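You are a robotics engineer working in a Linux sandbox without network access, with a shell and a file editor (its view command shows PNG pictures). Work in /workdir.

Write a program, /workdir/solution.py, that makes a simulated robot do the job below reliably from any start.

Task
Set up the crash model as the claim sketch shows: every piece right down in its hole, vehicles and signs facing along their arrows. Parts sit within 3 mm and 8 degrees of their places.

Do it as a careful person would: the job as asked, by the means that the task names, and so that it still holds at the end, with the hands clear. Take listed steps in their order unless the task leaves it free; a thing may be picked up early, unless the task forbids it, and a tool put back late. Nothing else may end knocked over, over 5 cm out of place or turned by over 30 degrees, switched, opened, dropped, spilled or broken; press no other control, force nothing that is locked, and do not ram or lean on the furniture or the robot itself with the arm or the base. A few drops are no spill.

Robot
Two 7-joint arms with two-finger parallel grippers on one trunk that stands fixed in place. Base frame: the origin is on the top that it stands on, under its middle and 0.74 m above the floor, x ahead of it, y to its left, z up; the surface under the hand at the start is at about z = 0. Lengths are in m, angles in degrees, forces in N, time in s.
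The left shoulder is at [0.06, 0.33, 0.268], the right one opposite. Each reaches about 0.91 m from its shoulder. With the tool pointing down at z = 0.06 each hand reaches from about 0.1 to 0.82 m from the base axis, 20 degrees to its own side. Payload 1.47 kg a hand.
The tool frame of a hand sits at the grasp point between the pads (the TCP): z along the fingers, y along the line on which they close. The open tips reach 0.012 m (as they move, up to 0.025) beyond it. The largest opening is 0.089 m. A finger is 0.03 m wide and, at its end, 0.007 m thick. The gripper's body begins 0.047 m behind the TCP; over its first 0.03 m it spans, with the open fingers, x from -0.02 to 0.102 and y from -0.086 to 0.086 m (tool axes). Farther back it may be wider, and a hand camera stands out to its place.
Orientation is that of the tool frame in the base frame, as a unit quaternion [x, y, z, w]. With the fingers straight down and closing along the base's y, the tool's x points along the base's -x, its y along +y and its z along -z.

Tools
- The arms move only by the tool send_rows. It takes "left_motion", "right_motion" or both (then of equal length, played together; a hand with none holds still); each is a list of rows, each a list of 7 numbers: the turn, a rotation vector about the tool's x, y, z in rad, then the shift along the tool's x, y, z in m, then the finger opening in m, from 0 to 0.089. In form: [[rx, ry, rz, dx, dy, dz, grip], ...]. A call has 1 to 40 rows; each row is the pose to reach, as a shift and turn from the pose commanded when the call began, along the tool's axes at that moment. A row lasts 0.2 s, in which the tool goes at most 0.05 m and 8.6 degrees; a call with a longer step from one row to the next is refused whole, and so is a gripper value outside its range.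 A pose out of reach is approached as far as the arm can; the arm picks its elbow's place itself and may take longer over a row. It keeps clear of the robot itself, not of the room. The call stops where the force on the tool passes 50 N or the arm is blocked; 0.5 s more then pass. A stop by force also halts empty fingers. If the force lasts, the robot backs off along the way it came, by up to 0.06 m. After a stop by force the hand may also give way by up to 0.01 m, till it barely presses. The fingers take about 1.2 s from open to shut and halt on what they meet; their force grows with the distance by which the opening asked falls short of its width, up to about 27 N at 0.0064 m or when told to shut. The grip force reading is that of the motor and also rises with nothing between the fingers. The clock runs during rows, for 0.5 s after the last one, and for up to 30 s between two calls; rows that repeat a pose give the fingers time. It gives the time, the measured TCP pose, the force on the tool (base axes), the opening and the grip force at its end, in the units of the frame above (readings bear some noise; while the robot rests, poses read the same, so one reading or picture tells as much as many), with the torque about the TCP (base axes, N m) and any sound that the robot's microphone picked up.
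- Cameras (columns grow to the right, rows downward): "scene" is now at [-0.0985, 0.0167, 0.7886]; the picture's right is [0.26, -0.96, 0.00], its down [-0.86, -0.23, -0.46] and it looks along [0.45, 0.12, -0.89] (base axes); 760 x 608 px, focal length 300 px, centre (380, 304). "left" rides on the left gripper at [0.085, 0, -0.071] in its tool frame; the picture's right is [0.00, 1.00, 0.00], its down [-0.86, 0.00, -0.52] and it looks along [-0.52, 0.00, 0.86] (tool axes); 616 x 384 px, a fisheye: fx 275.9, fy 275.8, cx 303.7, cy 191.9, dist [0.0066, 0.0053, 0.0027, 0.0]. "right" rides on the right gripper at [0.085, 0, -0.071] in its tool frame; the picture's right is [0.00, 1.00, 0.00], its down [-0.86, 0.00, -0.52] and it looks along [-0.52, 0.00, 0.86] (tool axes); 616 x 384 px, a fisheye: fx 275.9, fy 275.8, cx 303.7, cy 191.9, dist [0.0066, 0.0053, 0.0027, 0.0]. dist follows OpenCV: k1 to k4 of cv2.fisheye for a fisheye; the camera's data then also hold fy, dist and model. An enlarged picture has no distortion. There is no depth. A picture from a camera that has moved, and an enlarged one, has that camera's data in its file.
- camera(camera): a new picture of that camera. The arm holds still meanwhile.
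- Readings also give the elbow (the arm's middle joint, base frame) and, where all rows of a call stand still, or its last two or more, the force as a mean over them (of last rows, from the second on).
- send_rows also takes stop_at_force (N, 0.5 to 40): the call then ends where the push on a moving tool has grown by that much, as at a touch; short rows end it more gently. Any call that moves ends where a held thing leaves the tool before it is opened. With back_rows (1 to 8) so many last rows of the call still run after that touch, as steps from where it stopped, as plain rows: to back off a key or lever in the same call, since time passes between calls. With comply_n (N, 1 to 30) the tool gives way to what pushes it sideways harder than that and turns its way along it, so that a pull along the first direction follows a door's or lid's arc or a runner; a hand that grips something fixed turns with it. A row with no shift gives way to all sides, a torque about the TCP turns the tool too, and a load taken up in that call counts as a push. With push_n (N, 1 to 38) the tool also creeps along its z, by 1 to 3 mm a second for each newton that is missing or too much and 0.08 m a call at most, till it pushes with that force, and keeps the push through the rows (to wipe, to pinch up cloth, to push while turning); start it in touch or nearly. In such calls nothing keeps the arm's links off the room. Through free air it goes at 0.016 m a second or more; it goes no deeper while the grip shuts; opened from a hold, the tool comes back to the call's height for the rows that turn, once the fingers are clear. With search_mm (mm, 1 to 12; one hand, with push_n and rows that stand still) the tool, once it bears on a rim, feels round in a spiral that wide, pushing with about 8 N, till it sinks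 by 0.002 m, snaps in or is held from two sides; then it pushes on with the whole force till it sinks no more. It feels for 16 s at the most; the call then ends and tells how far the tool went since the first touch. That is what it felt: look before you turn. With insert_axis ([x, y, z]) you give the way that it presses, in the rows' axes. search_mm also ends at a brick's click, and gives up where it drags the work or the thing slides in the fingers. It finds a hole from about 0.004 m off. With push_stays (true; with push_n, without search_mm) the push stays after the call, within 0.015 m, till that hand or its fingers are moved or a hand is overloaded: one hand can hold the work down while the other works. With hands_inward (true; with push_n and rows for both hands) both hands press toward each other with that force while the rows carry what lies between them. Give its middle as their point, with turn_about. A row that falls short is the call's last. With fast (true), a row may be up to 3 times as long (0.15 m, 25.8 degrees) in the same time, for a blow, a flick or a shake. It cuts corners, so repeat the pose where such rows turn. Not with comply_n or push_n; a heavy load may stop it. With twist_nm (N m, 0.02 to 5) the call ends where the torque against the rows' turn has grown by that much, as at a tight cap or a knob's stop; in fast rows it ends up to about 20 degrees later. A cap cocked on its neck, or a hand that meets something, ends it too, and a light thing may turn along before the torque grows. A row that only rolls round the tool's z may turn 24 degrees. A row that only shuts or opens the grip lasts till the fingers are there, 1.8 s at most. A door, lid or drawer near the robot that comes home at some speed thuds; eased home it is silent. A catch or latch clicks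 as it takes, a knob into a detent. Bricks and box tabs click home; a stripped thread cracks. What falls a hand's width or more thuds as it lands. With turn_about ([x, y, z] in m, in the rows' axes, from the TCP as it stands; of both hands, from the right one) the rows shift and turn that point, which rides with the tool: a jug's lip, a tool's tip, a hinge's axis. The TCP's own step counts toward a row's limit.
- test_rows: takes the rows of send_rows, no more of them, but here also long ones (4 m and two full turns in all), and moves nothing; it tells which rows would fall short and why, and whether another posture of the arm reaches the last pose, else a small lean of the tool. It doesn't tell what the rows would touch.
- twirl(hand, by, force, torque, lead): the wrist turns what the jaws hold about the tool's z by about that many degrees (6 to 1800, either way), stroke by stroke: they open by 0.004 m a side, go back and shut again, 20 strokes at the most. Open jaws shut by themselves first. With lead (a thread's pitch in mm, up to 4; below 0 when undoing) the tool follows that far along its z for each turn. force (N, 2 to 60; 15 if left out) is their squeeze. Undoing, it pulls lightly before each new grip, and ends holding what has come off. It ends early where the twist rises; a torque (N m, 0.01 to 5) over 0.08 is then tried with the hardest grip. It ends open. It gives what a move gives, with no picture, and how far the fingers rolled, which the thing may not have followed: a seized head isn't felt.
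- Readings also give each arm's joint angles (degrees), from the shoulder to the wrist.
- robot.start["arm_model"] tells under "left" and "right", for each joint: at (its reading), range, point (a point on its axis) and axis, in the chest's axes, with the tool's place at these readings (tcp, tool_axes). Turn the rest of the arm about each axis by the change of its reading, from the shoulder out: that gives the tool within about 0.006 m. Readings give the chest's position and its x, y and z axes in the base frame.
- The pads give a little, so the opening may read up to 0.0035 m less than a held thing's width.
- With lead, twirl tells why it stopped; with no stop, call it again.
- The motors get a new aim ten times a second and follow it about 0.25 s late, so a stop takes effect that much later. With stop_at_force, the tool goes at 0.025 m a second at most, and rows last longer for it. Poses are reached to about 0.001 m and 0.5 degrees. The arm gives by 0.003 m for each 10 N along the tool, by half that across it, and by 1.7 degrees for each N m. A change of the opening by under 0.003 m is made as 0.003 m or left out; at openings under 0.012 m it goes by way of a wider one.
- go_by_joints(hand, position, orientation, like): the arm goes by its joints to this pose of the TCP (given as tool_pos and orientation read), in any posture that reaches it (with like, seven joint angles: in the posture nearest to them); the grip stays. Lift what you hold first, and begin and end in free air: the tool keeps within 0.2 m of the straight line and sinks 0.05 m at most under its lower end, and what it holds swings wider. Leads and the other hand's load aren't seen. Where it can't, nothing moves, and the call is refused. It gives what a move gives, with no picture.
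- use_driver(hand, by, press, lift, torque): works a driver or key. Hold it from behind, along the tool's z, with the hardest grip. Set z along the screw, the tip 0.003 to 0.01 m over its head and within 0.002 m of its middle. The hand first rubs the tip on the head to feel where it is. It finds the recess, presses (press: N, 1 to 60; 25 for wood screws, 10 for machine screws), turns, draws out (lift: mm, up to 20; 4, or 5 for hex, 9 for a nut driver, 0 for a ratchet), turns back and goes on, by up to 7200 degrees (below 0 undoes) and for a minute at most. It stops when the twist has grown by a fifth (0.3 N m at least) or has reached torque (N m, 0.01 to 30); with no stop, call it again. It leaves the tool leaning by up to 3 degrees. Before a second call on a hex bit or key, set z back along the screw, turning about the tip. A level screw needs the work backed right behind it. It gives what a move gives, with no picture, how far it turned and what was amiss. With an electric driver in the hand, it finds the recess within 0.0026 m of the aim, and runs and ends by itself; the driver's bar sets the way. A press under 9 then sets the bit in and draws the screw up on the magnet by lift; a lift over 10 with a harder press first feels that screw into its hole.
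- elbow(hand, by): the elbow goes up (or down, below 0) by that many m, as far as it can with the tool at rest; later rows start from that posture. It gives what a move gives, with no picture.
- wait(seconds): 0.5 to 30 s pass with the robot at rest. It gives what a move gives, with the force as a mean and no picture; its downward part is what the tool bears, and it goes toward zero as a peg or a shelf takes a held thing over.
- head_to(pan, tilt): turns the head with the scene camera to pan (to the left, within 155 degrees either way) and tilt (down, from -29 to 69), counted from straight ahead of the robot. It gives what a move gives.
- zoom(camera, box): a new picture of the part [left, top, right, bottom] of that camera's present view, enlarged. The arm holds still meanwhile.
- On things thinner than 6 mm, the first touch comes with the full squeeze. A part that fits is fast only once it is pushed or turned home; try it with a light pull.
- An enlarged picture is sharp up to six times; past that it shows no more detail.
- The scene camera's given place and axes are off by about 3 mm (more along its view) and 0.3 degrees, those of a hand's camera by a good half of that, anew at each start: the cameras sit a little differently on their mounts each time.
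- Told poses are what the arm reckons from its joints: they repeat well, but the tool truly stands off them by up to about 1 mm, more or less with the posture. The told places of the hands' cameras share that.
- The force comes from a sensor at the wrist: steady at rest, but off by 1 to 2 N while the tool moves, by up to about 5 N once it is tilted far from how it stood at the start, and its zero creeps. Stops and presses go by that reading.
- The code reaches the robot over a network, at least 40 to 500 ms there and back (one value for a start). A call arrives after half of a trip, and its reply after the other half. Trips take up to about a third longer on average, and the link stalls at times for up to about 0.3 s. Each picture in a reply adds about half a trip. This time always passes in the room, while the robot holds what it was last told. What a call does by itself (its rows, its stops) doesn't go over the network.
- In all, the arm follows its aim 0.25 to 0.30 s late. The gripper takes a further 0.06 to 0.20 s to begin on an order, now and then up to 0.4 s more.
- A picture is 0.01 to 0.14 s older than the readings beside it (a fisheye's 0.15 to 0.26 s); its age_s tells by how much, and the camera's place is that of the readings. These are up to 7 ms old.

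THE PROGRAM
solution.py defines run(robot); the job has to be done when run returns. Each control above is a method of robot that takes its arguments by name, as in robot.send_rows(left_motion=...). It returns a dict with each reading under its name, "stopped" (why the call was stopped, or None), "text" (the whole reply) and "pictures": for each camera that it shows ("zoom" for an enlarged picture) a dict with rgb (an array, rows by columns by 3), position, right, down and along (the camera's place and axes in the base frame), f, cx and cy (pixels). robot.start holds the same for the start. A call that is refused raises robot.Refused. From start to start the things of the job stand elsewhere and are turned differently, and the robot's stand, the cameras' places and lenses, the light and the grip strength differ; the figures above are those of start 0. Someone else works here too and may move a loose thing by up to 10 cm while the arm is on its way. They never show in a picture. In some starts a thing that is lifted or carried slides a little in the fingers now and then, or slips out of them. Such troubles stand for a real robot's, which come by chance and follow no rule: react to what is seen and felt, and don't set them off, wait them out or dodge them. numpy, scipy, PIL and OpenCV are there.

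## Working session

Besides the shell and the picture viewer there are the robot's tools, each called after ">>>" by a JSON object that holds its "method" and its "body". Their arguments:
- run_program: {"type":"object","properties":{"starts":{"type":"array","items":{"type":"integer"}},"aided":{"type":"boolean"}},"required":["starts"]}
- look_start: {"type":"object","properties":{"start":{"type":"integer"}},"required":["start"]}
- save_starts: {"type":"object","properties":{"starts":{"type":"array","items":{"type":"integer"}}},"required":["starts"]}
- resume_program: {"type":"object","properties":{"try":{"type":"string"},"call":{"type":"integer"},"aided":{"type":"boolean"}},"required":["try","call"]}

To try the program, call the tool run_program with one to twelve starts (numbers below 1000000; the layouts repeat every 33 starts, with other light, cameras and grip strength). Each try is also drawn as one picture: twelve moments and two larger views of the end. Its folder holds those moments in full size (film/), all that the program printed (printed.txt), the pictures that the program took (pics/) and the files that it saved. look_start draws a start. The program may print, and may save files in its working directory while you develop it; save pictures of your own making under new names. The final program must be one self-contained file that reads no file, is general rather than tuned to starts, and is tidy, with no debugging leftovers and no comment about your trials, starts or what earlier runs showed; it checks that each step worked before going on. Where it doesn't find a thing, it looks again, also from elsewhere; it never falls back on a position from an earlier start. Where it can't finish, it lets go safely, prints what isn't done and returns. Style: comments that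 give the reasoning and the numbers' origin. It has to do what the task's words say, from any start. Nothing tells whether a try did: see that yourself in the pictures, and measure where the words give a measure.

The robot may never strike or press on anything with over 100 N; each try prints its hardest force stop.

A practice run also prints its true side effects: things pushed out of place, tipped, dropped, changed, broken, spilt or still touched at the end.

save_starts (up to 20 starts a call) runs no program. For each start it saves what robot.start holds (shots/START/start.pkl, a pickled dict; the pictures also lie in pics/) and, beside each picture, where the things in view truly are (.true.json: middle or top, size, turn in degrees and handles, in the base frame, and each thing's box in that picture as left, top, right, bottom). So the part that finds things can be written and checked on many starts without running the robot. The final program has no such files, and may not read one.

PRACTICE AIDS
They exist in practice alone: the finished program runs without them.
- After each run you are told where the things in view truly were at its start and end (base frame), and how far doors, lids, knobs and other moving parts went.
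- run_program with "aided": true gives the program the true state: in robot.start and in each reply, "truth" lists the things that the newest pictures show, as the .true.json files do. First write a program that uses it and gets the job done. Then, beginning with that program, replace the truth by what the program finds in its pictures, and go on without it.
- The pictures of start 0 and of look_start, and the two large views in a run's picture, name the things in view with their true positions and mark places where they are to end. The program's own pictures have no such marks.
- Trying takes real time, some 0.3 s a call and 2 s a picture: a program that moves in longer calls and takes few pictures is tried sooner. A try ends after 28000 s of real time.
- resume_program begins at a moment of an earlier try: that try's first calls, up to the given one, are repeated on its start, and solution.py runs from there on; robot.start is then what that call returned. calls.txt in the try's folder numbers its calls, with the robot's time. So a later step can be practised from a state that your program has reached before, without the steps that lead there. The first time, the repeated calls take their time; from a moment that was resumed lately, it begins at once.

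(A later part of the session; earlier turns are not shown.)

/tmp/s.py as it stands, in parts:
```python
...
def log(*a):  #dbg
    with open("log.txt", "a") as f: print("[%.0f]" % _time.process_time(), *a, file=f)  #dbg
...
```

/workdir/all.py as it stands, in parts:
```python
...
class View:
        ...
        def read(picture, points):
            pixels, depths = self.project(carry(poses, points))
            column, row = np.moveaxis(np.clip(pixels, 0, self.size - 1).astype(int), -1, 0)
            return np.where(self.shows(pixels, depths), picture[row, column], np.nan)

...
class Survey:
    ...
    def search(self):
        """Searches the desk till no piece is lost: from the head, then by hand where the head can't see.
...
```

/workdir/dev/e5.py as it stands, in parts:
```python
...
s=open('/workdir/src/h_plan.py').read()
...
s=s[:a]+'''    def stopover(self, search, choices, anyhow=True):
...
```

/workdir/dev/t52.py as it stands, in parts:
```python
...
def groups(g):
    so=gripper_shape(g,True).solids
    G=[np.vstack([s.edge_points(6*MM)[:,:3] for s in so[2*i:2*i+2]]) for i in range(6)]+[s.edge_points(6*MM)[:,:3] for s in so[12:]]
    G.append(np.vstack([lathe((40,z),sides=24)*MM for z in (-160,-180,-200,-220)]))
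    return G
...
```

```bash
cd /workdir && cat src/i_survey.py; cat dev/t68.py
```

```text
# ---------------------------------------------------------------- taking stock

# Large pieces are looked for first: once found, they can't be taken for smaller ones.
SEARCH_ORDER = [(*VEHICLES, "tree"), (*SIGNS, "marker", "barrel", "lamp"), ("hydrant",)]
SURE = 0.5     # least trust in a sighting


def alike(a, b):
    """Whether two pieces or sightings agree in kind and, to about 35 degrees, in stance and heading."""
    return a.kind == b.kind and (norm(a.T[:3, 2] - b.T[:3, 2]) if is_round(a.kind) else angle_between(a.T, b.T)) < 0.6


class Survey:
    """Finds the things on the desk and keeps track of them."""

    def __init__(self, rig):
        self.rig, self.world = rig, rig.world
        self.mirages = []       # (kind, place) where a close look showed no such piece

    def take_stock(self):
        world = self.world
        for arm in self.rig.arms.values():        # straight up first: nothing is known of the desk yet
            arm.line(shifted(arm.aim, np.array([-0.05, 0, 0.12])))
        self.park()
        self.find_furnishings([world.board, world.sketch, world.leaflet, *world.holders])
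        if world.board.T is None or world.sketch.T is None:
            raise Setback("the board or the sketch is not to be seen")
        pairs = [[world.board], [world.sketch, world.leaflet], world.holders]
        world.middle = np.median([np.mean([thing.T[1, 3] for thing in pair]) for pair in pairs
                                  if all(thing.T is not None for thing in pair)])
        seen = world.board.T
        for arm in self.rig.arms.values():
            with suppress(NoWay):        # piece and hole are measured in one picture, so most of that error cancels anyway
                self.calibrate(arm)
            arm.park()
        error = (world.board.T - seen)[:3, 3]        # the head's camera is off by what a hand's finds the board moved
        if norm(error) < 0.02:
            self.rig.scene_error = error
            for thing in world.known([world.board]):
                thing.T = flat_pose(thing, *(thing.T[:3, 3] + error)[:2], yaw_of(thing.T))
        self.read_sketch()
        self.complete()

    def park(self):
        for arm in self.rig.arms.values():
            arm.park()

    def wide_views(self):
        """Ever other views of the desk as a whole."""
        for pan in (None, 0, 25, -25):
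            if pan is not None:
                self.rig.turn_head(pan)
            yield self.rig.look("scene", np.array([0.3, self.world.middle + (pan or 0) * 0.01, 0]), 480)
        for hand, side in SIDES.items():
            yield self.rig.look(hand, np.array([0.35, 0.3 * side, 0]), 330)

    def find_furnishings(self, missing):
        """Finds the board, stands or holders, wherever they are on the desk; tells whether all were found."""
        for view in self.wide_views():
            for thing in list(missing):
                T, share = find_flat(self.rig.expect(view, thing), thing, self.world.ground(thing))
                log(thing.kind, None if T is None else (T[:3, 3] / MM, "yaw %.1f share %.2f" % (yaw_of(T) / DEG, share)))  #dbg
                if share > 0.5:
                    self.world.shift(thing, T)
                    missing = [other for other in missing if other is not thing]
                    if thing is self.world.board:
                        self.balance(view)
            if not missing:
                return True
        return False

    def check_furnishings(self):
        """Clears the view and finds again whichever of the board, holders and stands has been moved."""
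        self.park()
        world, view = self.world, next(self.wide_views())
        moved = []
        for thing in world.known(world.pieces):
            T, share = fit_flat(self.rig.expect(view, thing), thing, thing.T, (5, 3, 2), 4 * MM)
            log("  still there?", thing.kind, "%.2f" % share, (T - thing.T)[:3, 3] / MM)  #dbg
            if share < 0.35:
                moved.append(thing)
        if moved:
            self.find_furnishings(moved)

    def balance(self, view):
        """Takes the colour cast out of a view, and of that camera's later ones."""
        gain = colour_cast(self.rig.expect(view, self.world.board), self.world.board.T)
        if gain is not None:
            self.rig.gains[view.name] = self.rig.gains[view.name] * gain
            view.tint(gain)

    def calibrate(self, arm):
        """Measures how a hand's camera sits on its mount.

        Where the pads show gives that across the line of sight, the board's known height along it.
        """
        board = self.world.board
        self.go_and_see(arm, board.T[:3, 3], 0.3)
        view = self.rig.look(arm.hand, carry(arm.tool, Z * 0.02), 520)
        T, board_share = fit_edges(BOARD, board.T, self.rig.expect(view, board), stiffness(0.01, 2 * DEG), (16, 8, 4, 3))
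        self.balance(view)
        view.expect([])
        fingers, prior = Shape(finger_parts(arm.gap)[:4]), stiffness(3 * MM, 0.05 * DEG)
        starts = shifted(arm.tool, grid((-3, 0, 3), (-6, -3, 0, 3, 6), (-3, 0, 3)) * MM @ view.camera[:3, :3].T)
        pads, share = max((fit_edges(fingers, start, view, prior, (12, 8, 4, 3), arm.tool) for start in starts), key=lambda fit: fit[1])
        if min(share, board_share) > 0.55:
            error, sight = arm.tool[:3, 3] - pads[:3, 3], carry(arm.tool, Z * 0.005) - view.origin
            error += sight * (BOARD_TOP - T[2, 3] - error[2]) / sight[2]
            arm.camera_error = arm.tool[:3, :3].T @ error
            board.T = flat_pose(board, *(T[:3, 3] + error)[:2], yaw_of(T))
        log("pads", arm.hand, arm.camera_error / MM, "shares %.2f %.2f" % (share, board_share), board.T[:3, 3] / MM)  #dbg

    def read_sketch(self):
        """Reads the sketch with one camera after another, till a reading leaves no doubt or two agree."""
        world, readings = self.world, []
        for camera in ("scene", "right", "left") * 2:
            middle = carry(world.sketch.T @ MAP, np.zeros(3))
            if camera != "scene":
                with suppress(NoWay):
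                    self.go_and_see(self.rig.arms[camera], middle, 0.36, (50, 35, 65), towards=-world.sketch.T[:3, 1])
            elif readings:        # it may have been moved
                self.check_furnishings()
                middle, readings = carry(world.sketch.T @ MAP, np.zeros(3)), []
            view = self.rig.expect(self.rig.look(camera, middle, 1200 if camera == "scene" else 450), world.sketch)
            T = fit_edges(SKETCH, world.sketch.T, view, stiffness(0.01, 2 * DEG), (12, 8, 5, 3, 3))[0]
            reading, clear = read_sketch(view, T)
            self.park()
            if clear or reading in readings:
                world.places = [Place(world.board, HOLE_POSES[hole] @ QUARTER_TURNS[turns], kind)
                                for kind, hole, turns in sorted(reading)]
                return
            readings.append(reading)
        raise Setback("the sketch can't be read")

    def viewpoints(self, arm, point, distance, heights, towards):
        """Tool poses from which the hand's camera has a free sight of a point, the handiest first.

        `heights` are elevations in degrees, in order of preference; `towards` is a preferred side.
        """
        obstacles = self.world.obstacles() + arm.robot_blocks()
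        points, room = gripper_balls(round(FULLY_OPEN / MM), False)
        options = []
        for rank, azimuth in product(range(len(heights)), np.arange(0, 360, 30) * DEG):
            elevation = heights[rank] * DEG
            outward = np.array([np.cos(azimuth) * np.cos(elevation), np.sin(azimuth) * np.cos(elevation), np.sin(elevation)])
            right = np.array([np.sin(azimuth), -np.cos(azimuth), 0])
            T = pose(np.column_stack([right, np.cross(right, outward), -outward]), point + distance * outward) @ inverse(CAMERA)
            cost = arm.posture(T, obstacles)[1]
            if np.isfinite(cost) and clearance(obstacles + KEPT_FREE, carry(T, points), room) > 0.025:
                sight = point + np.arange(0.055, distance, 0.01)[:, None] * outward
                hidden = clearance(obstacles, sight) < 0.012
                options.append((cost + 0.5 * rank + 4 * hidden + 0.3 * angle_between(T, arm.tool) - 4 * outward @ towards, T))
        return [T for _, T in sorted(options, key=lambda option: option[0])]

    def go_and_see(self, arm, point, distance, heights=(65, 80, 50), towards=np.zeros(3)):
        arm.other.park()
        for T in self.viewpoints(arm, point, distance, heights, towards)[:4]:
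            try:
                return arm.travel(T, FULLY_OPEN)
            except NoWay:
                continue
        raise NoWay("no viewpoint can be reached")

    def send_a_camera(self, point, distance, **wishes):
        """Brings the handier arm's camera to see a point; gives that arm, or None."""
        for arm in sorted(self.rig.arms.values(), key=lambda arm: -point[1] * SIDES[arm.hand] - 0.1 * arm.other.parked):
            try:
                self.go_and_see(arm, point, distance, **wishes)
                return arm
            except NoWay:
                continue
        return None

    def lost(self):
        return [piece for piece in self.world.pieces if piece.T is None]

    def spot(self, views, any_way=False, sure=SURE):
        """Looks for the lost pieces in some views."""
        ground = self.world.ground()
        for kinds in SEARCH_ORDER:
            found = [sighting for kind in kinds if any(piece.kind == kind for piece in self.lost()) for view in views
                     for sighting in sightings(self.rig.expect(view), kind, ground, self.world.on_desk, any_way)]
            found = [sighting for sighting in found if sighting.trust > sure + self.mistrust(sighting)]
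            for sighting in sorted(found, key=lambda sighting: -sighting.merit):
                piece = next((piece for piece in self.lost() if piece.kind == sighting.kind), None)
                if piece:
                    self.rig.expect(sighting.view)        # what has been found since may explain it
                    sighting.weigh()
                    if sighting.trust > sure and all(norm(other.centre - sighting.centre) > 0.018
                                                     for other in self.world.known() if other in self.world.pieces):
                        piece.T, piece.measured, piece.place = sighting.T, False, None
                        log("  found", piece.kind, sighting.view.name, "%.2f" % sighting.trust, (piece.centre / MM).round(), "up %.2f" % piece.T[2, 2])  #dbg

    def mistrust(self, sighting):
        """Where a close look has shown no such piece, a sighting has to be surer, above all one from the distant head."""
        reach, weight = (0.04, 0.3) if sighting.view.name == "scene" else (0.02, 0.1)
        return weight * sum(kind == sighting.kind and norm(place - sighting.centre) < reach for kind, place in self.mirages)

    def search(self):
        """Searches the desk till no piece is lost: from the head, then by hand where the head can't see.

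        A second round looks at everything by hand, also for pieces that lean on something.
        """
        desk = grid(np.arange(-0.04, 0.62, 0.02), self.world.middle + np.arange(-0.6, 0.61, 0.02), (0.025,))
        desk = desk[self.world.on_desk(desk)]
        self.check_furnishings()
        views = [self.rig.look("scene", np.array([x, self.world.middle + y, 0]), 1600)
                 for x, y in product((0.07, 0.25, 0.47), (-0.45, -0.15, 0.15, 0.45))]
        self.spot(views)
        self.spot(views)        # with most things explained, the faint ones stand out
        for thorough in (False, True):
            unseen = desk if thorough else self.beyond(desk, views)
            while self.lost() and len(unseen):
                crowd = norm(unseen[:, None] - unseen) < 0.11
                near = crowd[np.argmax(crowd.sum(1))]
                point = unseen[near].mean(0)
                unseen = unseen[~near]
                arm = self.send_a_camera(point, 0.38)
                if arm:
                    view = self.rig.look(arm.hand, point, 720)
                    self.spot([view], thorough, SURE - 0.1 * thorough)
                    unseen = self.beyond(unseen, [view])
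            if not thorough:
                self.spot(views, True)

    def beyond(self, points, views):
        """Those points round which no view would show a whole piece."""
        for view in views:
            around = points[:, None] + 0.025 * np.array([X, -X, Y, -Y]) + 0.03 * Z
            points = points[~self.rig.expect(view).shows(*view.project(around)).all(1)]
        return points

    def examine(self, piece, view, reach=0.045):
        """Measures a piece in a close view, against the poses and kinds that it could be taken for.

        Tells whether it is there, within `reach` of where it was thought to be.
        """
        ground, centre = self.world.ground(), piece.centre
        self.rig.expect(view, piece)
        kinds = SIGNS if piece.kind in SIGNS and not piece.measured else [piece.kind]
        found = [rival for kind in kinds for rival in with_rivals(Sighting(view, kind, ground, piece.T), ground)]
        if not piece.measured or found[0].trust < 0.75:
            for kind in kinds:
                found += with_rivals(Sighting(view, kind, ground, drawn_to_colours(view, kind, piece.T)), ground)
                found += sightings(view, kind, ground, lambda points: norm((points - centre)[:, :2]) < reach, True, 2)
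        # Neither a near tie nor a view of a sign's edge is a reason to doubt what was seen before.
        as_before = [other for other in found if piece.measured and alike(other, piece) and norm(other.centre - centre) < 0.01]
        if any(other.trust > 0.7 for other in as_before):
            found = [other for other in found if other.plain or other in as_before]
        best = max(found, key=lambda sighting: sighting.merit * (1.2 if sighting in as_before else 1))
        log("  examined", piece.kind, "as", best.kind, "%.2f" % best.trust, (best.centre / MM).round(1), "moved %.1f" % (norm(best.centre - centre) / MM), "up %.2f gap %.1f" % (best.T[2, 2], best.gap / MM), "plain" if best.plain else "")  #dbg
        if best.kind != piece.kind or best.trust < SURE:
            return False
        rivals = [other.merit for other in found if not alike(other, best)]
        log("    rival %.2f" % (max(rivals, default=0) / best.merit))  #dbg
        piece.T = self.trued(best)
        piece.measured = best in as_before or (best.plain and max(rivals, default=0) < 0.8 * best.merit)
        for place in self.world.free_places(piece.kind):
            off = inverse(place.T) @ piece.T
            if piece.measured and norm(off[:3, 3]) < 5 * MM and off[2, 2] > 0.98 and (is_round(piece.kind) or off[0, 0] > 0.98):
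                self.accept(piece, place, view)
        return True

    def trued(self, sighting):
        """A piece that seems nearly upright, or a sign nearly at rest, is so exactly.

        A round one in a hole is turned as the hole is.
        """
        T, view, shape, ground = sighting.T, sighting.view, SHAPES[sighting.kind], self.world.ground()
        up = max(postures(sighting.kind, False)[:, 2], key=T[2, :3].dot) if sighting.kind in SIGNS else Z
        if up @ T[2, :3] < np.cos(8 * DEG):
            return T
        R, doubt = turn(np.cross(T[:3, :3] @ up, Z)) @ T[:3, :3], 5 * DEG
        if is_round(sighting.kind) and ground.seated(T):
            slab = self.world.slab_under(T[:3, 3])
            hole = min(slab.T @ holes_of(slab), key=lambda hole: norm((hole - T)[:3, 3]))
            R, doubt = turn(Z * yaw_of(hole)), 0.2 * DEG
        exact, share = fit_edges(shape, pose(R, T[:3, 3]), view, stiffness(4 * MM, (0.2 * DEG, 0.2 * DEG, doubt)),
                                 view.reaches(T[:3, 3], 1.5, 1, 0.7), gap_below=ground.gap_below(shape))
        log("    trued %.2f -> %.2f" % (sighting.share, share), (exact - T)[:3, 3] / MM)  #dbg
        return exact if share > sighting.share - 0.12 else T

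    def sits_in(self, piece, place, view):
        """Whether a piece shows right down in a place, and not back to front.

        The peg ties it to the hole, so how far it shows from there gives its height.
        """
        self.rig.expect(view, piece)
        prior, reaches = stiffness((0.3 * MM, 0.3 * MM, 4 * MM), 2 * DEG), view.reaches(place.T[:3, 3], 3, 2, 1.2, 0.6)
        T, share = fit_edges(piece.shape, place.T, view, prior, reaches)
        off = inverse(place.T) @ T
        log("  sits?", piece.kind, view.name, "share %.2f" % share, off[:3, 3] / MM, turn_of(off[:3, :3]) / DEG)  #dbg
        if piece.kind in VEHICLES and fit_edges(piece.shape, place.T @ HALF_TURN, view, prior, reaches)[1] > share + 0.05:
            return False
        if piece.kind in SIGNS and printed_side(view, T) < 0:
            return False
        off_turn = np.arccos(min(off[2, 2], 1)) if is_round(piece.kind) else angle_between(T, place.T)
        return share > 0.55 and norm(off[:2, 3]) < 2 * MM and abs(off[2, 3]) < 2.5 * MM and off_turn < 6 * DEG

    def accept(self, piece, place, view):
        """Counts a piece as being in a place if a view shows it there; tells whether it does."""
        if not self.sits_in(piece, place, view):
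            return False
        piece.T, piece.measured, piece.place = place.T, True, place.drawn if place.kind else None
        return True

    def review(self):
        """Checks from the head that all that has been placed is still there. What is in doubt gets a close look."""
        self.check_furnishings()
        board, unchecked = self.world.board, [piece for piece in self.world.pieces if piece.place]
        for corner in grid((-0.08, 0.08), (-0.06, 0.06), (0.03,)):
            view = self.rig.look("scene", carry(board.T, corner), 1800)
            if self.refit(board, view, 4 * MM):
                unchecked = [piece for piece in unchecked
                             if not (self.shows_well(piece, view) and self.sits_in(piece, piece.place, view))]
        for piece in unchecked:
            piece.measured, piece.place = False, None
        self.complete()

    def shows_well(self, piece, view):
        """Whether a view shows most of a piece and, of a sign, which side is its face."""
        shows = self.rig.expect(view, piece).shows(*view.project(carry(piece.T, piece.shape.corners)), 8)
        return shows.mean() > 0.7 and (piece.kind not in SIGNS or printed_side(view, piece.T) > 0)

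    def close_up(self, arm, piece, margin=0.03):
        """A picture of a piece with a margin round it, as far as the camera can enlarge (sixfold)."""
        self.rig.rest()
        distance = norm(piece.centre - carry(arm.tool, CAMERA[:3, 3]))
        return self.rig.look(arm.hand, piece.centre, min(1600, 308 * distance / (piece.shape.radius + margin)))

    def in_sight(self, arm, piece):
        """Whether a hand's camera, where it is, has a good view of a piece."""
        camera = arm.tool @ CAMERA
        sight = piece.centre - camera[:3, 3]
        way = camera[:3, 3] + sight * np.linspace(0, 1, 40)[:, None]
        fingers = gripper_shape(round(arm.gap / MM), False)
        rays = (carry(piece.T, piece.shape.corners) - camera[:3, 3]) @ arm.tool[:3, :3]
        return (norm(sight) < 0.36 and unit(sight) @ camera[:3, 2] > np.cos(30 * DEG)
                and clearance(self.world.obstacles([piece]) + TRUNK_BLOCKS, way[:-4]) > 0.01
                and not np.isfinite(fingers.cast(CAMERA[:3, 3], rays)[0]).any())

    def confirm(self, piece, attempt):
        """Looks closely at a piece, each attempt from another side, and at what else is in doubt there."""
        side = np.zeros(3) if attempt == 0 else turn(Z * attempt * 110 * DEG) @ X
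        if piece.kind in SIGNS and piece.T[2, 2] > 0.7:        # a sign that stands is best seen from before or behind
            side += 0.7 * piece.T[:3, 0] * np.sign(piece.T[0, 0] * -1)
        arm = self.send_a_camera(piece.centre, 0.25, heights=(55, 70, 45), towards=side)
        if arm is None:
            return self.give_up_on(piece)
        for other in self.world.pieces:
            if other.T is not None and not other.measured and (other is piece or self.in_sight(arm, other)):
                view = self.close_up(arm, other)
                self.refit_slabs(view)
                if not self.examine(other, view) and other is piece:
                    self.give_up_on(piece)
                    self.spot([view], True)

    def give_up_on(self, piece):
        """The piece isn't where it was thought to be. Only a surer sighting there will count from now on."""
        self.mirages.append((piece.kind, piece.centre))
        piece.lose()

    def refit(self, slab, view, doubt):
        """Corrects the board or a holder by what shows of it in a view; tells whether that fits."""
        T, share = fit_flat(self.rig.expect(view, slab), slab, slab.T, (24, 12, 6, 4, 3), doubt)
        log("    refit", slab.kind, "share %.2f" % share, (T - slab.T)[:3, 3] / MM, turn_of(T[:3, :3] @ slab.T[:3, :3].T) / DEG)  #dbg
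        if share > 0.55:
            slab.T = T
            for piece in self.world.pieces:
                if piece.place:
                    piece.T = piece.place.T
        return share > 0.55

    def refit_slabs(self, view):
        for slab in self.world.slabs():
            if len(self.rig.expect(view, slab).outline(slab.shape, slab.T, 100)[0]) > 25:
                self.refit(slab, view, 4 * MM)

    def complete(self):
        """Searches and looks till every piece is known for sure, or three rounds are spent."""
        for attempt in range(3):
            if self.lost():
                self.search()
            for piece in sorted(self.world.pieces, key=lambda piece: 0 if piece.T is None else -piece.centre[1]):
                if piece.T is not None and not piece.measured:
                    self.confirm(piece, attempt)
exec(open('/workdir/dev/lib.py').read())
S=pickle.load(open('dev/pegs.pkl','rb'))
def peg_scores(view,shape,T,cap,sh,inner_too=False):
    px=MM*view.f/norm(T[:3,3]-view.origin); root=np.sqrt(view.rgb+12)
    shifts=grid(*[np.linspace(-sh,sh,7)]*2)*px
    scores=[]
    for yaw in YAWS:
        Ty=T@pose(turn(Z*yaw))
        points,normals,inner,outer=view.outline(shape,Ty,2000); k=(inner==0)&(outer<0)
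        if k.sum()<6: scores.append(0); continue
        p=view.project(carry(Ty,points[k]))[0]+shifts[:,None]; n=normals[k]*max(1,0.25*px)
        a,b=(cv2.remap(root,np.float32(p+s*n),None,cv2.INTER_LINEAR) for s in (1,-1))
        g=norm(a-b); scores.append(cap(g).mean(1).max())
    return np.array(scores)
YAWS=np.arange(-45,45,3)*DEG
off=int(sys.argv[1]) if len(sys.argv)>1 else 0
res={}
for run,n,h,k,held,err in S:
    rig,v=restore(run,n+off); p=next(p for p in rig.world.pieces if p.kind==k and p.T is not None and norm((p.T-rig.arms[h].tool@held)[:3,3])<0.015) if v.d['held'][h][0] else None
    if p is None: continue
    rig.expect(v,p); T=rig.arms[h].tool@held
    row=[]
    for name,cap,sh in (('lin',lambda g:g,0.6),('sqrt',np.sqrt,0.6),('log',lambda g:np.log(g+0.3)+1.3,0.6),('sqrt1',np.sqrt,1.0),('sqrt.3',np.sqrt,0.3)):
        sc=peg_scores(v,SHAPES[k],T,cap,sh); e=(err+YAWS[np.argmax(sc)]/DEG+45)%90-45
        res.setdefault(name,[]).append(abs(e)); row.append(e)
    if max(np.abs(row))>6: print(run,n,k,'old %.0f'%err,np.round(row),sc.max().round(2))
for name,e in res.items(): e=np.array(e); print(name,len(e),'median %.1f'%np.median(e),'>6:',(e>6).sum(),'>12:',(e>12).sum())
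```

```bash
cd /workdir && cat dev/t67.py dev/lib.py dev/ed.py dev/build.py; sed -n 60,140p dev/mock.py
```

```text
exec(open('/workdir/dev/lib.py').read())
import glob,re
# samples: first in-hand view of an unseated round piece, with the true turn taken from the next upright in-hand views
out=[]
for f in sorted(glob.glob('runs/02[0-9]_start*/log.txt')):
    run=f.split('/')[1]; t=open(f).read()
    for n in map(int,re.findall(r'picture (\d+) \w+ t=\d+\n\[\d+\] +yaws',t)):
        D=[pickle.load(open('runs/%s/v%03d.pkl'%(run,m),'rb')) for m in (n,n+1)]
        h,(k,held)=next((h,x) for h,x in D[0]['held'].items() if x[0])
        if D[1]['held'][h][0]!=k: continue
        s=D[1]['state']; tool=pose(Rotation.from_quat(s[h+'_orientation']).as_matrix(),s[h+'_tool_pos']); T=tool@D[1]['held'][h][1]
        ts=[x for x in s.get('truth') or [] if NAMES.get(x['name'])==k]
        if not ts or T[2,2]<0.98: continue
        tr=min(ts,key=lambda x:norm(carry(T,SHAPES[k].centre)-x['centre']))
        if tr['tilt']>5 or norm(carry(T,SHAPES[k].centre)-tr['centre'])>0.006: continue
        err=(yaw_of(T)/DEG-tr['yaw']+45)%90-45
        out.append((run,n,h,k,D[1]['held'][h][1],err))
pickle.dump(out,open('dev/pegs.pkl','wb')); print(len(out)); e=np.abs([o[-1] for o in out]); print(np.sort(e).round(0))
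import glob,sys,pickle,os
def source(upto='z'):
    return ''.join(open(f).read() for f in sorted(glob.glob('/workdir/src/*.py')) if os.path.basename(f)[0]<=upto)
exec(compile(source(),'/workdir/all.py','exec'))
open('/workdir/all.py','w').write(source())
np.set_printoptions(precision=3,suppress=True,linewidth=170)
sys.path.insert(0,'/workdir/dev')
from mont import mont
NAMES={'model car':'car','model pickup':'pickup','model van':'van','model bus':'bus','impact marker':'marker','model hydrant':'hydrant','model barrel':'barrel','stop sign':'stop sign','speed limit sign':'speed sign','school sign':'school sign','model tree':'tree','model street lamp':'lamp'}
def cam_of(p): return pose(Rotation.from_matrix(np.column_stack([p['right'],p['down'],p['along']])).as_matrix(),p['position'])
def overlay(view,items,scale=1,crop=None,flip=True,reach=3,plain=False):
    im=np.clip(view.rgb,0,255).astype(np.uint8)[:,:,::-1].copy()
    im=(255*(im/255.)**0.75).astype(np.uint8)
    im=cv2.resize(im,None,fx=scale,fy=scale,interpolation=cv2.INTER_CUBIC)
    allp=[]
    for shape,T in items:
        pts,n,tg,w,inner=view.edges(shape,T,reach)
        px=view.project(carry(T,pts))[0]
        for p,t,ww,nn in zip(px,tg,w,n):
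            ok=ww>0.25 and abs((p-t)@nn)<1.3
            q=(p+0.5)*scale-0.5
            cv2.circle(im,(int(q[0]*16),int(q[1]*16)),12,(0,255,0) if ok else (255,0,255),-1,cv2.LINE_AA,4)
        allp.append(view.project(carry(T,shape.corners))[0])
    if crop:
        p=allp[0]; c=((p.min(0)+p.max(0))/2*scale).astype(int); h=int((p.max(0)-p.min(0)).max()*scale*0.58)+4
        im=cv2.getRectSubPix(im,(2*h,2*h),(float(c[0]),float(c[1]))); im=cv2.resize(im,(crop,crop),interpolation=cv2.INTER_AREA if 2*h>crop else cv2.INTER_CUBIC)
    return im[::-1,::-1].copy() if flip else im
import json,time
def rect(v,T,xr,yr,s):
    P=grid(np.arange(yr[1],yr[0],-1/s)-.5/s,np.arange(xr[0],xr[1],1/s)+.5/s,[0])[:,[1,0,2]]*MM
    uv,d=v.project(carry(T,P)); n=int(round((xr[1]-xr[0])*s))
    return cv2.remap(v.rgb,uv.reshape(-1,n,2).astype(np.float32),None,cv2.INTER_LINEAR)
def loadpic(path):
    j=json.load(open(path+'.json')); j={k:(np.array(v) if isinstance(v,list) else v) for k,v in j.items()}; j['rgb']=cv2.imread(path+'.png')[:,:,::-1].copy(); return j
def wire(v,items,gamma=0.6):
    im=np.clip(v.rgb,0,255).astype(np.uint8)[:,:,::-1].copy(); im=(255*(im/255.)**gamma).astype(np.uint8)
    for sh,T in items:
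        for so in sh.solids:
            px,d=v.project(carry(T,so.corners))
            if d.min()>0.012: cv2.polylines(im,[cv2.convexHull((px*16).astype(np.int32))],True,(0,255,0),1,cv2.LINE_AA,4)
    return im
def log(*a): print(*a)
def keep(*a): pass
class FakeRobot:
    class Refused(Exception): pass
    def __init__(s,st): s.start=st
def restore(run,n):
    """rig and view as they were at picture n of a run"""
    d=pickle.load(open('/workdir/runs/%s/v%03d.pkl'%(run,n),'rb')); d['pic']['rgb']=cv2.imdecode(d['pic']['rgb'],1)
    w=World(); rig=Rig(FakeRobot(dict(d['state'],pictures={})),w); w.middle=d['middle']
    for t,(k,T,m) in zip([w.board,*w.holders,w.sketch,w.leaflet,*w.pieces],d['things']): t.T,t.measured=T,m
    v=View(d['pic'],d['camera'],d['gain']); v.name=d['name']; v.body=[(TRUNK,pose())]+[p for a in rig.arms.values() for p in a.parts(v.name)]
    rig.expect(v); v.d=d
    return rig,v
def truth(n):
    out=[]
    for cam in ('scene','left','right'):
        j=json.load(open('/workdir/shots/%d/pics/000_%s.true.json'%(n%33,cam)))
        for t in (j if isinstance(j,list) else j['things']):
            if not any(t['name']==o['name'] and norm(np.array(t['centre'])-o['centre'])<1e-3 for o in out): out.append(t)
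    return out
def sub(f,a,b):
    f='/workdir/src/'+f; s=open(f).read(); assert s.count(a)==1,(f,s.count(a),a); open(f,'w').write(s.replace(a,b))
import glob,sys,re
s=''.join(open(f).read() for f in sorted(glob.glob('/workdir/src/*.py')))
if '--final' in sys.argv: s=''.join(l for l in s.splitlines(True) if not l.rstrip().endswith('#dbg'))
else: s+=open('/workdir/dev/dbg.py').read()
compile(s,'solution.py','exec'); open('/workdir/solution.py','w').write(s); print(len(s.splitlines()),'lines')
            prev=T
        s.t+=0.7+0.2*len(P); stopped=None
        if 'push_n' in kw:
            p=s.load[h][0]; slab=TW.slab_under(p.T[:3,3]); H=min(slab.T@holes_of(slab),key=lambda H:norm((H-p.T)[:3,3])); off=(H-p.T)[:3,3]
            s.put(h,shifted(s.T[h],off if norm(off[:2])<1.5*MM else Z*(off[2]+PEG_LENGTH)))
            r=s.reply(); s.T[h]=shifted(s.T[h],-Z*kw['push_n']*GIVE); return r
        for T,g in zip(P,G):
            q=s.ik(h,T,s.q[h])
            if q is None: stopped='blocked'; break
            s.q[h]=q; s.put(h,T)
            if s.load[h] and len(P)>5 and 'stop_at_force' not in kw and rnd.random()<RATE/len(P):
                p=s.load[h][0]
                if rnd.random()<0.5:
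                    log('FAULT drop',p.kind); s.load[h]=None; p.T=pose(Rotation.random(random_state=rnd).as_matrix(),p.T[:3,3]); scatter(p,0.03); stopped='left the tool'; s.gap[h]=0; break
                d=rnd.uniform(-1,1,3)*(5*MM,5*MM,10*DEG); log('FAULT slide',p.kind,d[:2]/MM,d[2]/DEG); s.load[h]=(p,pose(turn(Y*d[2]),(d[0],0,d[1]))@s.load[h][1])
            if s.load[h] and g>s.gap[h]+MM: p=s.load[h][0]; s.load[h]=None; drop(p)
            if not s.load[h]:
                pad=grid(np.arange(-14,15,1.),(0,),fingertip(0.02)/MM-np.arange(1,36,1.))*MM
                for p in TW.pieces:
                    if g<s.gap[h] and norm(p.centre-T[:3,3])<0.08:
                        L=inverse(p.T)@T; e=[s.gap[h]/2-p.shape.cast(carry(L,pad+k*Y*s.gap[h]/2),-k*L[:3,1])[0].min() for k in (1,-1)]
                        if np.isfinite(e).all() and sum(e)>g and sum(e)<s.gap[h]-1e-4: s.load[h]=(p,shifted(inverse(L),-Y*(e[0]-e[1])/2)); g=sum(e); break
                s.gap[h]=g
        if not s.load[h] and len(P)>8 and rnd.random()<RATE/3:
            p=min(TW.pieces,key=lambda p:norm(p.centre-s.T[h][:3,3]))
            if rnd.random()<0.25:
                slab=rnd.choice(TW.slabs()); TW.shift(slab,shifted(slab.T,X*rnd.uniform(-0.04,0.04))); log('FAULT moved',slab.kind)
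            elif not TW.ground().seated(p.T): scatter(p,0.04); log('FAULT moved',p.kind)
        return s.reply(stopped)
    def wait(s,seconds): s.t+=seconds; return s.reply()
    def go_by_joints(s,hand,position,orientation,like): s.q[hand]=np.radians(like); s.put(hand,pose(Rotation.from_quat(orientation).as_matrix(),position)); return s.reply()
    def head_to(s,pan,tilt):
        L=dict(s.lens['scene']); R=turn(Z*(pan-s.pan)*DEG); s.pan=pan
        for k in ('right','down','along'): L[k]=R@L[k]
        s.lens['scene']=L; return s.reply()
    def camera(s,camera): return dict(pictures={camera:s.lens[camera]},stopped=None)
    def zoom(s,camera,box):
        L=s.lens[camera]; C=camera_pose(L) if camera=='scene' else s.T[camera]@CAMERA
        m=(np.array(box[:2])+box[2:])/2; size=(760,608) if camera=='scene' else (616,616); f=L['f']*size[0]/(box[2]-box[0]); o=(m-(L['cx'],L['cy']))/L['f']
        if camera=='scene': c=np.array(size)/2-o*f
        else: C=C@pose(turn(np.array([-o[1],o[0],0]))); c=np.array(size)/2
        pic=dict(rgb=np.zeros((size[1],size[0],3),np.uint8),position=C[:3,3],right=C[:3,0],down=C[:3,1],along=C[:3,2],f=f,cx=c[0],cy=c[1])
        v=View(pic,C,np.ones(3)); v.CELL=1
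        depth=np.full(size[::-1],9.,np.float32); rgb=np.zeros((size[1],size[0],3))+COLOURS['desk']
        items=[(TRUNK,pose())]+[(t.shape,t.T) for t in TW.known()]+[(gripper_shape(round(s.gap[h]/MM),h!=camera),s.T[h]) for h in SIDES]
        items+=[(arm_shape(h,s.q[h]),pose()) for h in SIDES if h!=camera]
        for sh,T in items:
            dd,col=v.draw(sh,T); k=dd<depth; depth[k]=dd[k]; rgb[k]=PAL[col[k]]*0.9
            if any(sh is SHAPES[n] for n in SIGNS):
                ij=np.argwhere(k); P=carry(inverse(T),v.origin+v.rays(ij[:,::-1])*dd[k][:,None])
                ink=(P[:,0]>2.5*MM)&(np.abs(P[:,1])<6*MM)&(np.abs(P[:,2]-0.052)<3*MM)&(np.sin(P[:,1]*2000)>0); rgb[tuple(ij[ink].T)]=200 if sh is SHAPES['stop sign'] else 30
        pic['rgb']=np.clip(cv2.GaussianBlur(rgb,(0,0),0.7)+rnd.normal(0,1.5,rgb.shape),0,255).astype(np.uint8)
        return dict(pictures={'zoom':pic},stopped=None)
t0=time.time(); m=Mock(); run(m)
ok=sum(any(k==p.kind and norm((TW.board.T@T-p.T)[:3,3])<MM and (is_round(k) or angle_between(TW.board.T@T,p.T)<0.1) for h,T,k in W['places']) for p in TW.pieces)
print('truly placed',ok,'robot s',round(m.t),'real s',round(time.time()-t0))
import resource; print('peak MB',resource.getrusage(0).ru_maxrss/1e3)
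```

```bash
cd /workdir && grep -n -i -B12 -A12 "stopped: send_rows.*force\|50 N" runs/024_start20/log.txt | cut -c1-220 | head -150; sed -n 370,385p runs/024_start20/calls.txt | cut -c1-400
```

```text
268-[84]     rival 0.36
269-[84]       truth: err [-0.6  0.9  0.3] yaw 0 tilt 94/94 z 0.014
270-[84]   replan bus up -0.07 left w43 tip [-9.  1. 12.] lean 40/-50 cost 4.3 -> flat [1. 0. 0.]
271-[84]   gripped True gap 42.8 of 43.0 off [-0.13 -0.23 -0.04]
272-[84]   picture 53 left t=376
273-[84]   in hand: share 0.89 moved [ 0.23 -0.18  0.2 ] [ 0.2  -0.1  -0.54]
274-[84]       truth: err [-0.6  0.8  0.4] yaw -0 tilt 94/94 z 0.059
275-[84]   put bus up -0.07 left w43 tip [-9.  1. 12.] lean 41/-50 cost 1.6 -> flat [1. 0. 0.]
276-[84]   posture off [ 56.   8. -57.  -1.   7.   3.  -9.] links 100 mm
277-[84]   picture 54 left t=385
278-[84]   in hand: share 0.83 moved [ 0.27  0.89 -0.61] [ 0.22  0.08 -0.64]
279-[84]       truth: err [0.8 0.5 0. ] yaw 112 tilt 90/90 z 0.129
280:[84]   stopped: send_rows stopped in row 6 (left hand): the force on the tool changed by as much as was asked; the commanded pose now lies on the row's line, as far along as the tool got
281-[84]   missed by 2.5 mm 0.2 deg [-23.  31. -54. 132.  28.  86. -10.]
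282-[84]   bearings left [ 1.07 -0.59  0.39] 0.0 deg
283-[84]   picture 55 left t=397
284-[85]     refit board share 0.59 [-1.59  1.28 -0.58] [ 0.3   0.18 -0.21]
285-[85]     refit holder share 0.94 [-5.38  4.61 -0.98] [ 0.56 -0.23 -0.13]
286-[85]     refit holder share 0.74 [ 0.2   0.44 -0.33] [ 0.26 -0.23 -0.04]
287-[85]   examined bus as bus 0.84 [159.6 533.1  43.8] moved 0.2 up -0.00 gap -0.5 plain
288-[85]     rival 0.38
289-[85]       truth: err [ 0.6  1.1 -0.2] yaw -100 tilt 90/90 z 0.044
290-[85] MOVE bus up -0.00 left w24 tip [-10.   0.  33.] lean 50/-40 cost 7.2 -> OWN t=397
291-[85]   posture off [ 50. -30. -61.   2. -40. -11.  33.] links 47 mm
292-[85]   picture 56 left t=406
--
305-[86]   posture off [-11.  -1.  11.   0.   4.  -1.  -2.] links 100 mm
306-[86]   picture 58 left t=428
307-[86]     searched 30: 0.40 -> 0.58
308-[86]     searched 90: 0.40 -> 0.58
309-[86]   in hand: share 0.40 moved [0.15 0.51 0.97] [-0.16 -0.18  0.95]
310-[86]       truth: err [0.2 0.5 0.6] yaw 1 tilt 0/0 z 0.119
311-[86] SETBACK Setback("it doesn't show how the bus is held") 
312-[86]   put bus up 1.00 left w26 tip [-7.  1. 24.] lean -30/-30 cost 0.7 -> flat [0. 0. 1.]
313-[86]   posture off [-19.   1.  19.   0.  -2.  -1.   1.] links 100 mm
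314-[86]   picture 59 left t=439
315-[86]   in hand: share 0.85 moved [-0.13  0.18 -0.8 ] [-0.07  0.23 -0.79]
316-[86]       truth: err [ 0.7  0.3 -0.3] yaw 0 tilt 0/0 z 0.106
317:[86]   stopped: send_rows stopped in row 6 (left hand): the force on the tool changed by as much as was asked; the commanded pose now lies on the row's line, as far along as the tool got
318-[86]   missed by 3.0 mm 0.3 deg [ 40.  20.  37. 135.  52.  12.  83.]
319-[86]   picture 60 left t=452
320-[86]     refit holder share 0.54 [ 0.25 -2.97  0.99] [-0.55  0.21  0.2 ]
321-[87]   examined bus as bus 0.92 [ 155.6 -173.5   21.2] moved 8.2 up 0.96 gap -0.3 plain
322-[87]     rival 0.69
323-[87]       truth: err [ 1.6  0.5 -0.8] yaw -0 tilt 16/16 z 0.022
324-[87] MOVE bus up 0.96 left w24 tip [-10.   0.  33.] lean -24/-40 cost 3.3 -> OWN t=452
325-[87]   posture off [-41.   1.  41.   1.  -7.  -2.   5.] links 100 mm
326-[87]   picture 61 left t=456
327-[87]     refit holder share 0.40 [ 0.38 -2.21  0.98] [-0.56  0.22  0.34]
328-[88]   examined bus as bus 0.91 [ 155.7 -173.3   21.3] moved 0.3 up 0.96 gap -0.1 plain
329-[88]     rival 0.62
--
425-[237]   gripped True gap 17.6 of 18.0 off [-0.37  0.03 -0.59]
426-[237]   picture 77 left t=665
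427-[237]     yaws ['89:0.86', '3:0.87', '28:0.84', '35:0.85', '79:0.84', '85:0.86']
428-[237]   in hand: share 0.87 moved [ 0.04  0.2  -0.24] [-3.41  1.45  0.15]
429-[237]       truth: err [0.4 0.8 0.3] yaw -3 tilt 94/95 z 0.053
430-[241]   put barrel up -0.07 left w18 tip [-2.  1. 14.] lean 30/30 cost 2.5 -> flat [-0.8  0.6 -0.1]
431-[241]   bearings left [ 0.25 -0.04 -1.85] 0.2 deg
432-[241]   posture off [ 59.  -2. -59.  -1. -17.   7.  16.] links 97 mm
433-[241]   picture 78 left t=681
434-[241]     searched 30: 0.63 -> 0.47
435-[241]   in hand: share 0.63 moved [ 0.07  0.45 -0.44] [-0.1  -0.29  1.6 ]
436-[241]       truth: err [ 0.3  0.1 -0.7] yaw -1 tilt 94/95 z 0.092
437:[241]   stopped: send_rows stopped in row 6 (left hand): the force on the tool changed by as much as was asked; the commanded pose now lies on the row's line, as far along as the tool got
438-[241]   missed by 2.7 mm 0.2 deg [ -4.  -3. -43. 158. -28.  51. 162.]
439-[241]   picture 79 left t=693
440-[241]     refit holder share 0.65 [ 0.23 -2.11  0.15] [-0.54 -0.3  -0.73]
441-[241]   examined barrel as barrel 0.93 [159.8 533.8   8.6] moved 0.8 up -0.07 gap -0.0 plain
442-[241]     rival 0.00
443-[241]       truth: err [-0.2  0.8 -0.4] yaw -2 tilt 94/95 z 0.009
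444-[241] MOVE barrel up -0.07 left w15 tip [-6.  3.  8.] lean 59/-35 cost 11.2 -> OWN t=693
445-[241]   posture off [  24. -147.  -62.   13.   63.  165.  -57.] links 60 mm
446-[241]   bearings left [-0.53  1.11  0.91] 0.2 deg
447-[241]   picture 80 left t=705
448-[242]   examined barrel as barrel 0.95 [161.7 533.1   8.7] moved 2.0 up -0.08 gap -0.0 plain
449-[242]     rival 0.00
--
455-[242]   in hand: share 0.89 moved [ 0.35 -0.24  0.09] [85.59  0.77 -6.61]
456-[242]       truth: err [ 1.3  0.3 -0.1] yaw -12 tilt 95/95 z 0.053
457-[242]   put barrel up -0.09 left w15 tip [3. 6. 8.] lean 59/-35 cost 2.4 -> OWN
458-[242]   posture off [ 25.   2. -25.   0.   3.  -1.  -3.] links 100 mm
459-[242]   picture 82 left t=726
460-[242]   in hand: share 0.87 moved [0.25 1.   0.89] [ 0.44 -0.97  0.01]
461-[242]       truth: err [-0.3  0.5 -0.5] yaw -2 tilt 1/0 z 0.114
462-[242]     refit board share 0.91 [ 0.01 -0.04 -0.51] [0.09 0.06 0.1 ]
463-[242]   picture 83 left t=732
464-[242]   in hand: share 0.74 moved [-0.01  0.2  -0.08] [-1.28  0.29  0.11]
465-[242]       truth: err [-0.4  1.   0. ] yaw -2 tilt 1/1 z 0.048
466-[242]     refit board share 0.80 [0.36 0.38 0.1 ] [-0.05 -0.03  0.07]
467:[242]   stopped: send_rows stopped in row 9 (left hand): the force on the tool passed its limit at 50 N (the readings are from after the stop); the commanded pose is now the measured one
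468-[242]   pushed: left 3.6 drift [-1.1  -1.45 -8.14] [ 0.12 -0.18 -0.04] force [0.3, -0.2, -0.3]
469-[242]     eased [0.3 0.6 2.2] [0.1, -1.9, -1.3]
470-[242]   bearings left [0.3 0.5 2.1] 0.3 deg
471:[242]   stopped: send_rows stopped in row 11 (left hand): the force on the tool passed its limit at 50 N (the readings are from after the stop); the commanded pose is now the measured one
472-[242]   pushed: left 2.9 drift [-0.42 -1.36 -2.75] [0.47 0.2  6.21] force [0.3, -1.6, -0.6]
473-[242]     eased [0.3 0.4 4. ] [0.6, -0.4, -0.7]
474-[242]   bearings left [0.2 0.2 3.9] 0.2 deg
475-[242]   picture 84 left t=749
476-[243]     refit board share 0.94 [-0.   -0.66  0.07] [-0.03 -0.04 -0.09]
477-[243]     refit holder share 0.84 [ 0.41 -1.51 -0.23] [0.44 0.27 0.51]
478-[243]   sits? barrel left share 0.86 [ 0.02 -0.18 -0.09] [-1.19  0.52 -0.1 ]
479-[243]       truth: err [-0.   0.3 -0.2] yaw 0 tilt 0/0 z 0.027
480-[244] MOVE barrel up 1.00 right w15 tip [ 1. 11. 12.] lean -30/-30 cost 5.5 -> OWN t=749
481-[244]   posture off [ 74. -15. -53.  -1. -20.   4.  18.] links 100 mm
482-[244]   posture off [-6.  0.  6.  0. -4. -1.  3.] links 100 mm
483-[244]   bearings left [ 1.9  0.1 -1.2] 0.3 deg
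370 726.0 s wait
371 726.4 s zoom
372 727.7 s send_rows
373 730.1 s send_rows
374 731.5 s wait
375 731.9 s zoom
376 733.4 s send_rows
377 736.0 s send_rows
378 737.0 s send_rows
379 738.4 s wait
380 741.4 s send_rows
381 742.5 s send_rows
382 743.8 s wait
383 745.1 s send_rows
384 747.6 s send_rows
385 748.9 s wait
```

```bash
cd /workdir && cat > dev/t70.py <<'E'
import glob,re,numpy as np
rows=[]
for f in sorted(glob.glob('runs/0[12][0-9]_start*/log.txt')):
    L=open(f).read().splitlines(); cur=None; seq=[]
    for l in L:
        m=re.search(r' put (.*?) up (\S+) (\w+) w(\d+) tip \[(.*?)\] lean (\S+) cost (\S+) -> (\w+)',l)
        if m: cur=m.groups(); seq=[]
        if 'limit at 50' in l: seq.append('STOP')
        m=re.search(r'pushed: left (\S+) .*force \[(.*)\]',l)
        if m: seq.append((float(m.group(1)),m.group(2)))
        m=re.search(r'sits\? .* share (\S+) \[(.*?)\]',l)
        if m and seq: rows.append((f.split('/')[1],cur,seq,m.groups())); seq=[]
print(len(rows))
first=np.array([next(s[0] for s in r[2] if s!='STOP') for r in rows]); print(np.histogram(first,[-20,-3,-2,-1,0,1,2,3,3.5,4.5,6,8.3,20]))
for r in rows:
    if any(s=='STOP' or 2<s[0]<8.3 for s in r[2]): print(r[0],r[1][0],r[1][4],r[1][5],r[1][7],r[2],r[3])
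E
python dev/t70.py | cut -c1-260
```

```text
487
(array([  1,   0,  10, 174, 221,  39,   4,   1,   3,   1,  22,  11]), array([-20. ,  -3. ,  -2. ,  -1. ,   0. ,   1. ,   2. ,   3. ,   3.5,
         4.5,   6. ,   8.3,  20. ]))
016_start1 barrel  -8. -10.  10. -20/-20 OWN [(6.7, '-0.1, -0.9, 6.3'), (-0.6, '-2.1, -0.5, 13.1')] ('0.91', '-0.25  0.05  0.02')
016_start1 stop sign -5.  1. 41. -34/60 OWN [(2.0, '-0.8, -2.0, 7.3'), (2.2, '-0.1, -3.1, 11.7')] ('0.92', '-0.34 -0.    0.62')
016_start1 tree -10.  -7.  29. -20/-21 OWN [(8.0, '-1.4, 0.3, 7.5'), (7.9, '-0.5, 0.2, 7.6'), (0.2, '-1.1, 0.8, 8.3')] ('0.90', '0.48 0.19 0.37')
016_start19 hydrant -11.  -5.  10. -20/-20 OWN [(6.8, '-1.2, 1.6, 8.3'), (-2.9, '-3.2, 1.0, 13.0')] ('0.99', '0.05 0.03 0.09')
016_start19 tree -6. -4. 27. -20/-20 OWN [(7.6, '0.3, -0.7, 5.9'), (9.3, '-0.1, -0.2, 6.4'), (0.4, '0.7, -0.5, 5.7')] ('0.91', '0.56 0.06 0.33')
016_start19 tree  -4. -11.  30. -11/-10 OWN [(7.8, '-1.7, 0.9, 8.7'), (10.2, '-1.6, 0.1, 9.5'), (0.9, '1.1, 2.4, 6.3')] ('0.97', '0.08 0.42 1.4 ')
017_start0 barrel -9.  3.  9. -15/-14 OWN [(7.1, '-1.4, -0.4, 9.3'), (-0.3, '-0.8, -0.6, 9.6')] ('0.91', '-0.1   0.02  0.28')
017_start0 tree -2.  3. 26. -10/-11 OWN [(8.2, '1.8, 1.5, 6.3'), (-0.3, '1.5, -0.1, 7.1')] ('0.89', '-0.49  0.32  0.41')
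017_start19 barrel -5. 10.  8. -15/-15 OWN [(5.9, '-0.4, 1.5, 7.5'), (-0.6, '-0.2, 1.4, 10.8')] ('0.89', '-0.09  0.1   0.21')
017_start2 school sign  0.  5. 38. -20/-20 OWN [(11.4, '0.4, -0.2, 6.4'), (7.1, '-0.2, 0.4, 7.5'), (7.2, '-0.8, 0.7, 9.9'), (-1.7, '0.2, 0.5, 8.0')] ('0.84', ' 0.02  0.03 -0.24')
017_start27 barrel -6. 10. 10. -15/-15 OWN [(6.5, '-1.2, 0.7, 7.7'), (-1.9, '-1.8, 0.8, 10.9')] ('0.94', '0.1  0.17 0.3 ')
017_start27 tree   6. -11.  29. -20/-21 OWN [(8.1, '-0.7, -1.2, 8.2'), (-0.4, '-0.1, -0.5, 9.3')] ('0.91', '-0.19  0.41  0.52')
017_start4 bus -13.   0.  32. -30/59 OWN [(3.3, '1.3, 0.3, 6.8')] ('0.86', '-0.04 -0.1   0.46')
017_start4 school sign -1. -3. 59. -10/-12 OWN [(4.4, '-0.1, 1.1, 9.1'), (4.4, '0.0, 0.3, 8.9')] ('0.27', '0.49 0.86 0.85')
017_start5 tree -2. -7. 26. -10/-11 OWN [(6.3, '1.2, 0.3, 7.2'), (-1.6, '0.8, 1.3, 11.4')] ('0.90', '0.25 0.44 0.59')
017_start5 tree -3. -3. 28. -20/-21 OWN [(2.1, '0.8, 1.4, 7.2')] ('0.90', '-0.45 -0.51  0.1 ')
020_start0 barrel -1.  8. 14. -40/-41 hole [(7.7, '-0.7, 0.5, 6.1'), (7.9, '-1.1, 0.2, 9.1'), (8.5, '-0.9, 0.2, 6.8'), (8.0, '-1.4, 0.3, 8.8'), (8.1, '-1.0, 0.8, 8.8'), (-0.9, '-0.7, -1.5, 6.8')] ('0.93', ' 0.27 -0.29  0.22')
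020_start25 hydrant -2. -2.  9. -15/-15 OWN [(3.6, '0.2, -0.1, 5.8'), (0.4, '-0.5, -0.4, 9.5')] ('0.97', '0.08 0.07 0.21')
020_start25 tree  0.  1. 24. -10/-11 OWN [(8.3, '0.6, -0.7, 6.8'), (5.5, '1.1, -1.7, 4.3'), (0.4, '0.0, -0.3, 10.2')] ('0.88', '0.5  0.03 0.58')
020_start26 marker -4.  5. 33. 50/-40 OWN [(7.7, '-0.5, -0.7, 7.5'), (0.2, '-0.4, 0.2, 9.8')] ('0.93', '-0.31  0.1   0.21')
020_start26 tree -10.   4.  27. -19/-20 OWN [(7.0, '1.5, -0.4, 5.3'), (-1.5, '-0.1, -2.0, 6.0')] ('0.90', ' 0.39 -0.12  0.61')
020_start4 bus -14.  -0.  35. 59/60 OWN [(2.1, '-0.4, 1.6, 7.8')] ('0.86', '-0.02  0.06  1.04')
020_start4 tree -11.   7.  29. -20/-20 OWN [(7.9, '1.0, -0.5, 7.8'), (0.7, '0.2, 0.2, 8.1')] ('0.92', ' 0.44 -0.58  0.17')
023_start24 barrel -7. -8. 12. -35/-35 OWN [(6.8, '-0.6, -0.1, 8.6'), (-0.4, '0.3, -0.7, 9.5')] ('0.87', '-0.05 -0.23  0.15')
023_start30 barrel 12. -5.  7. -10/-9 OWN [(6.4, '0.9, 0.4, 6.8'), (-1.1, '-1.0, 4.6, 13.0')] ('0.90', ' 0.01 -0.05 -0.16')
023_start32 lamp  6. -9. 49. -14/-12 OWN [(7.1, '-0.5, -0.2, 7.5'), (-1.1, '0.5, 0.1, 8.3')] ('0.96', '-0.02 -0.1  -0.27')
023_start8 tree  2.  2. 26. -20/-21 OWN [(7.7, '-0.6, -0.3, 6.6'), (0.3, '-0.1, 0.2, 8.2')] ('0.85', ' 0.75  0.55 -0.09')
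024_start10 tree -4.  5. 27. -20/-21 OWN [(7.4, '-1.6, -0.9, 8.0'), (-0.5, '-0.7, -1.9, 8.4')] ('0.89', '-0.96  0.08  0.38')
024_start11 barrel -8.  7. 12. -30/-30 OWN [(6.6, '0.2, -2.3, 5.7'), (2.1, '-1.3, 0.2, 12.8')] ('0.87', '-0.02  0.24 -0.43')
024_start18 car -11.  -0.  25. 27/50 OWN [(2.5, '0.0, 0.5, 1.3')] ('0.72', '-0.09  0.05  0.15')
024_start18 tree -7.  7. 30. -30/-31 OWN [(8.1, '0.2, 0.3, 6.5'), (4.1, '0.7, 0.0, 9.0')] ('0.94', ' 0.46 -0.46  0.3 ')
024_start20 barrel 3. 6. 8. 59/-35 OWN ['STOP', (3.6, '0.3, -0.2, -0.3'), 'STOP', (2.9, '0.3, -1.6, -0.6')] ('0.86', ' 0.02 -0.18 -0.09')
024_start7 lamp  1. 12. 50. -20/-20 OWN [(7.4, '-0.1, -1.1, 6.8'), (7.0, '-0.5, -0.6, 11.3'), (1.7, '-1.0, -0.3, 6.3')] ('0.94', ' 0.17  0.07 -0.03')
```

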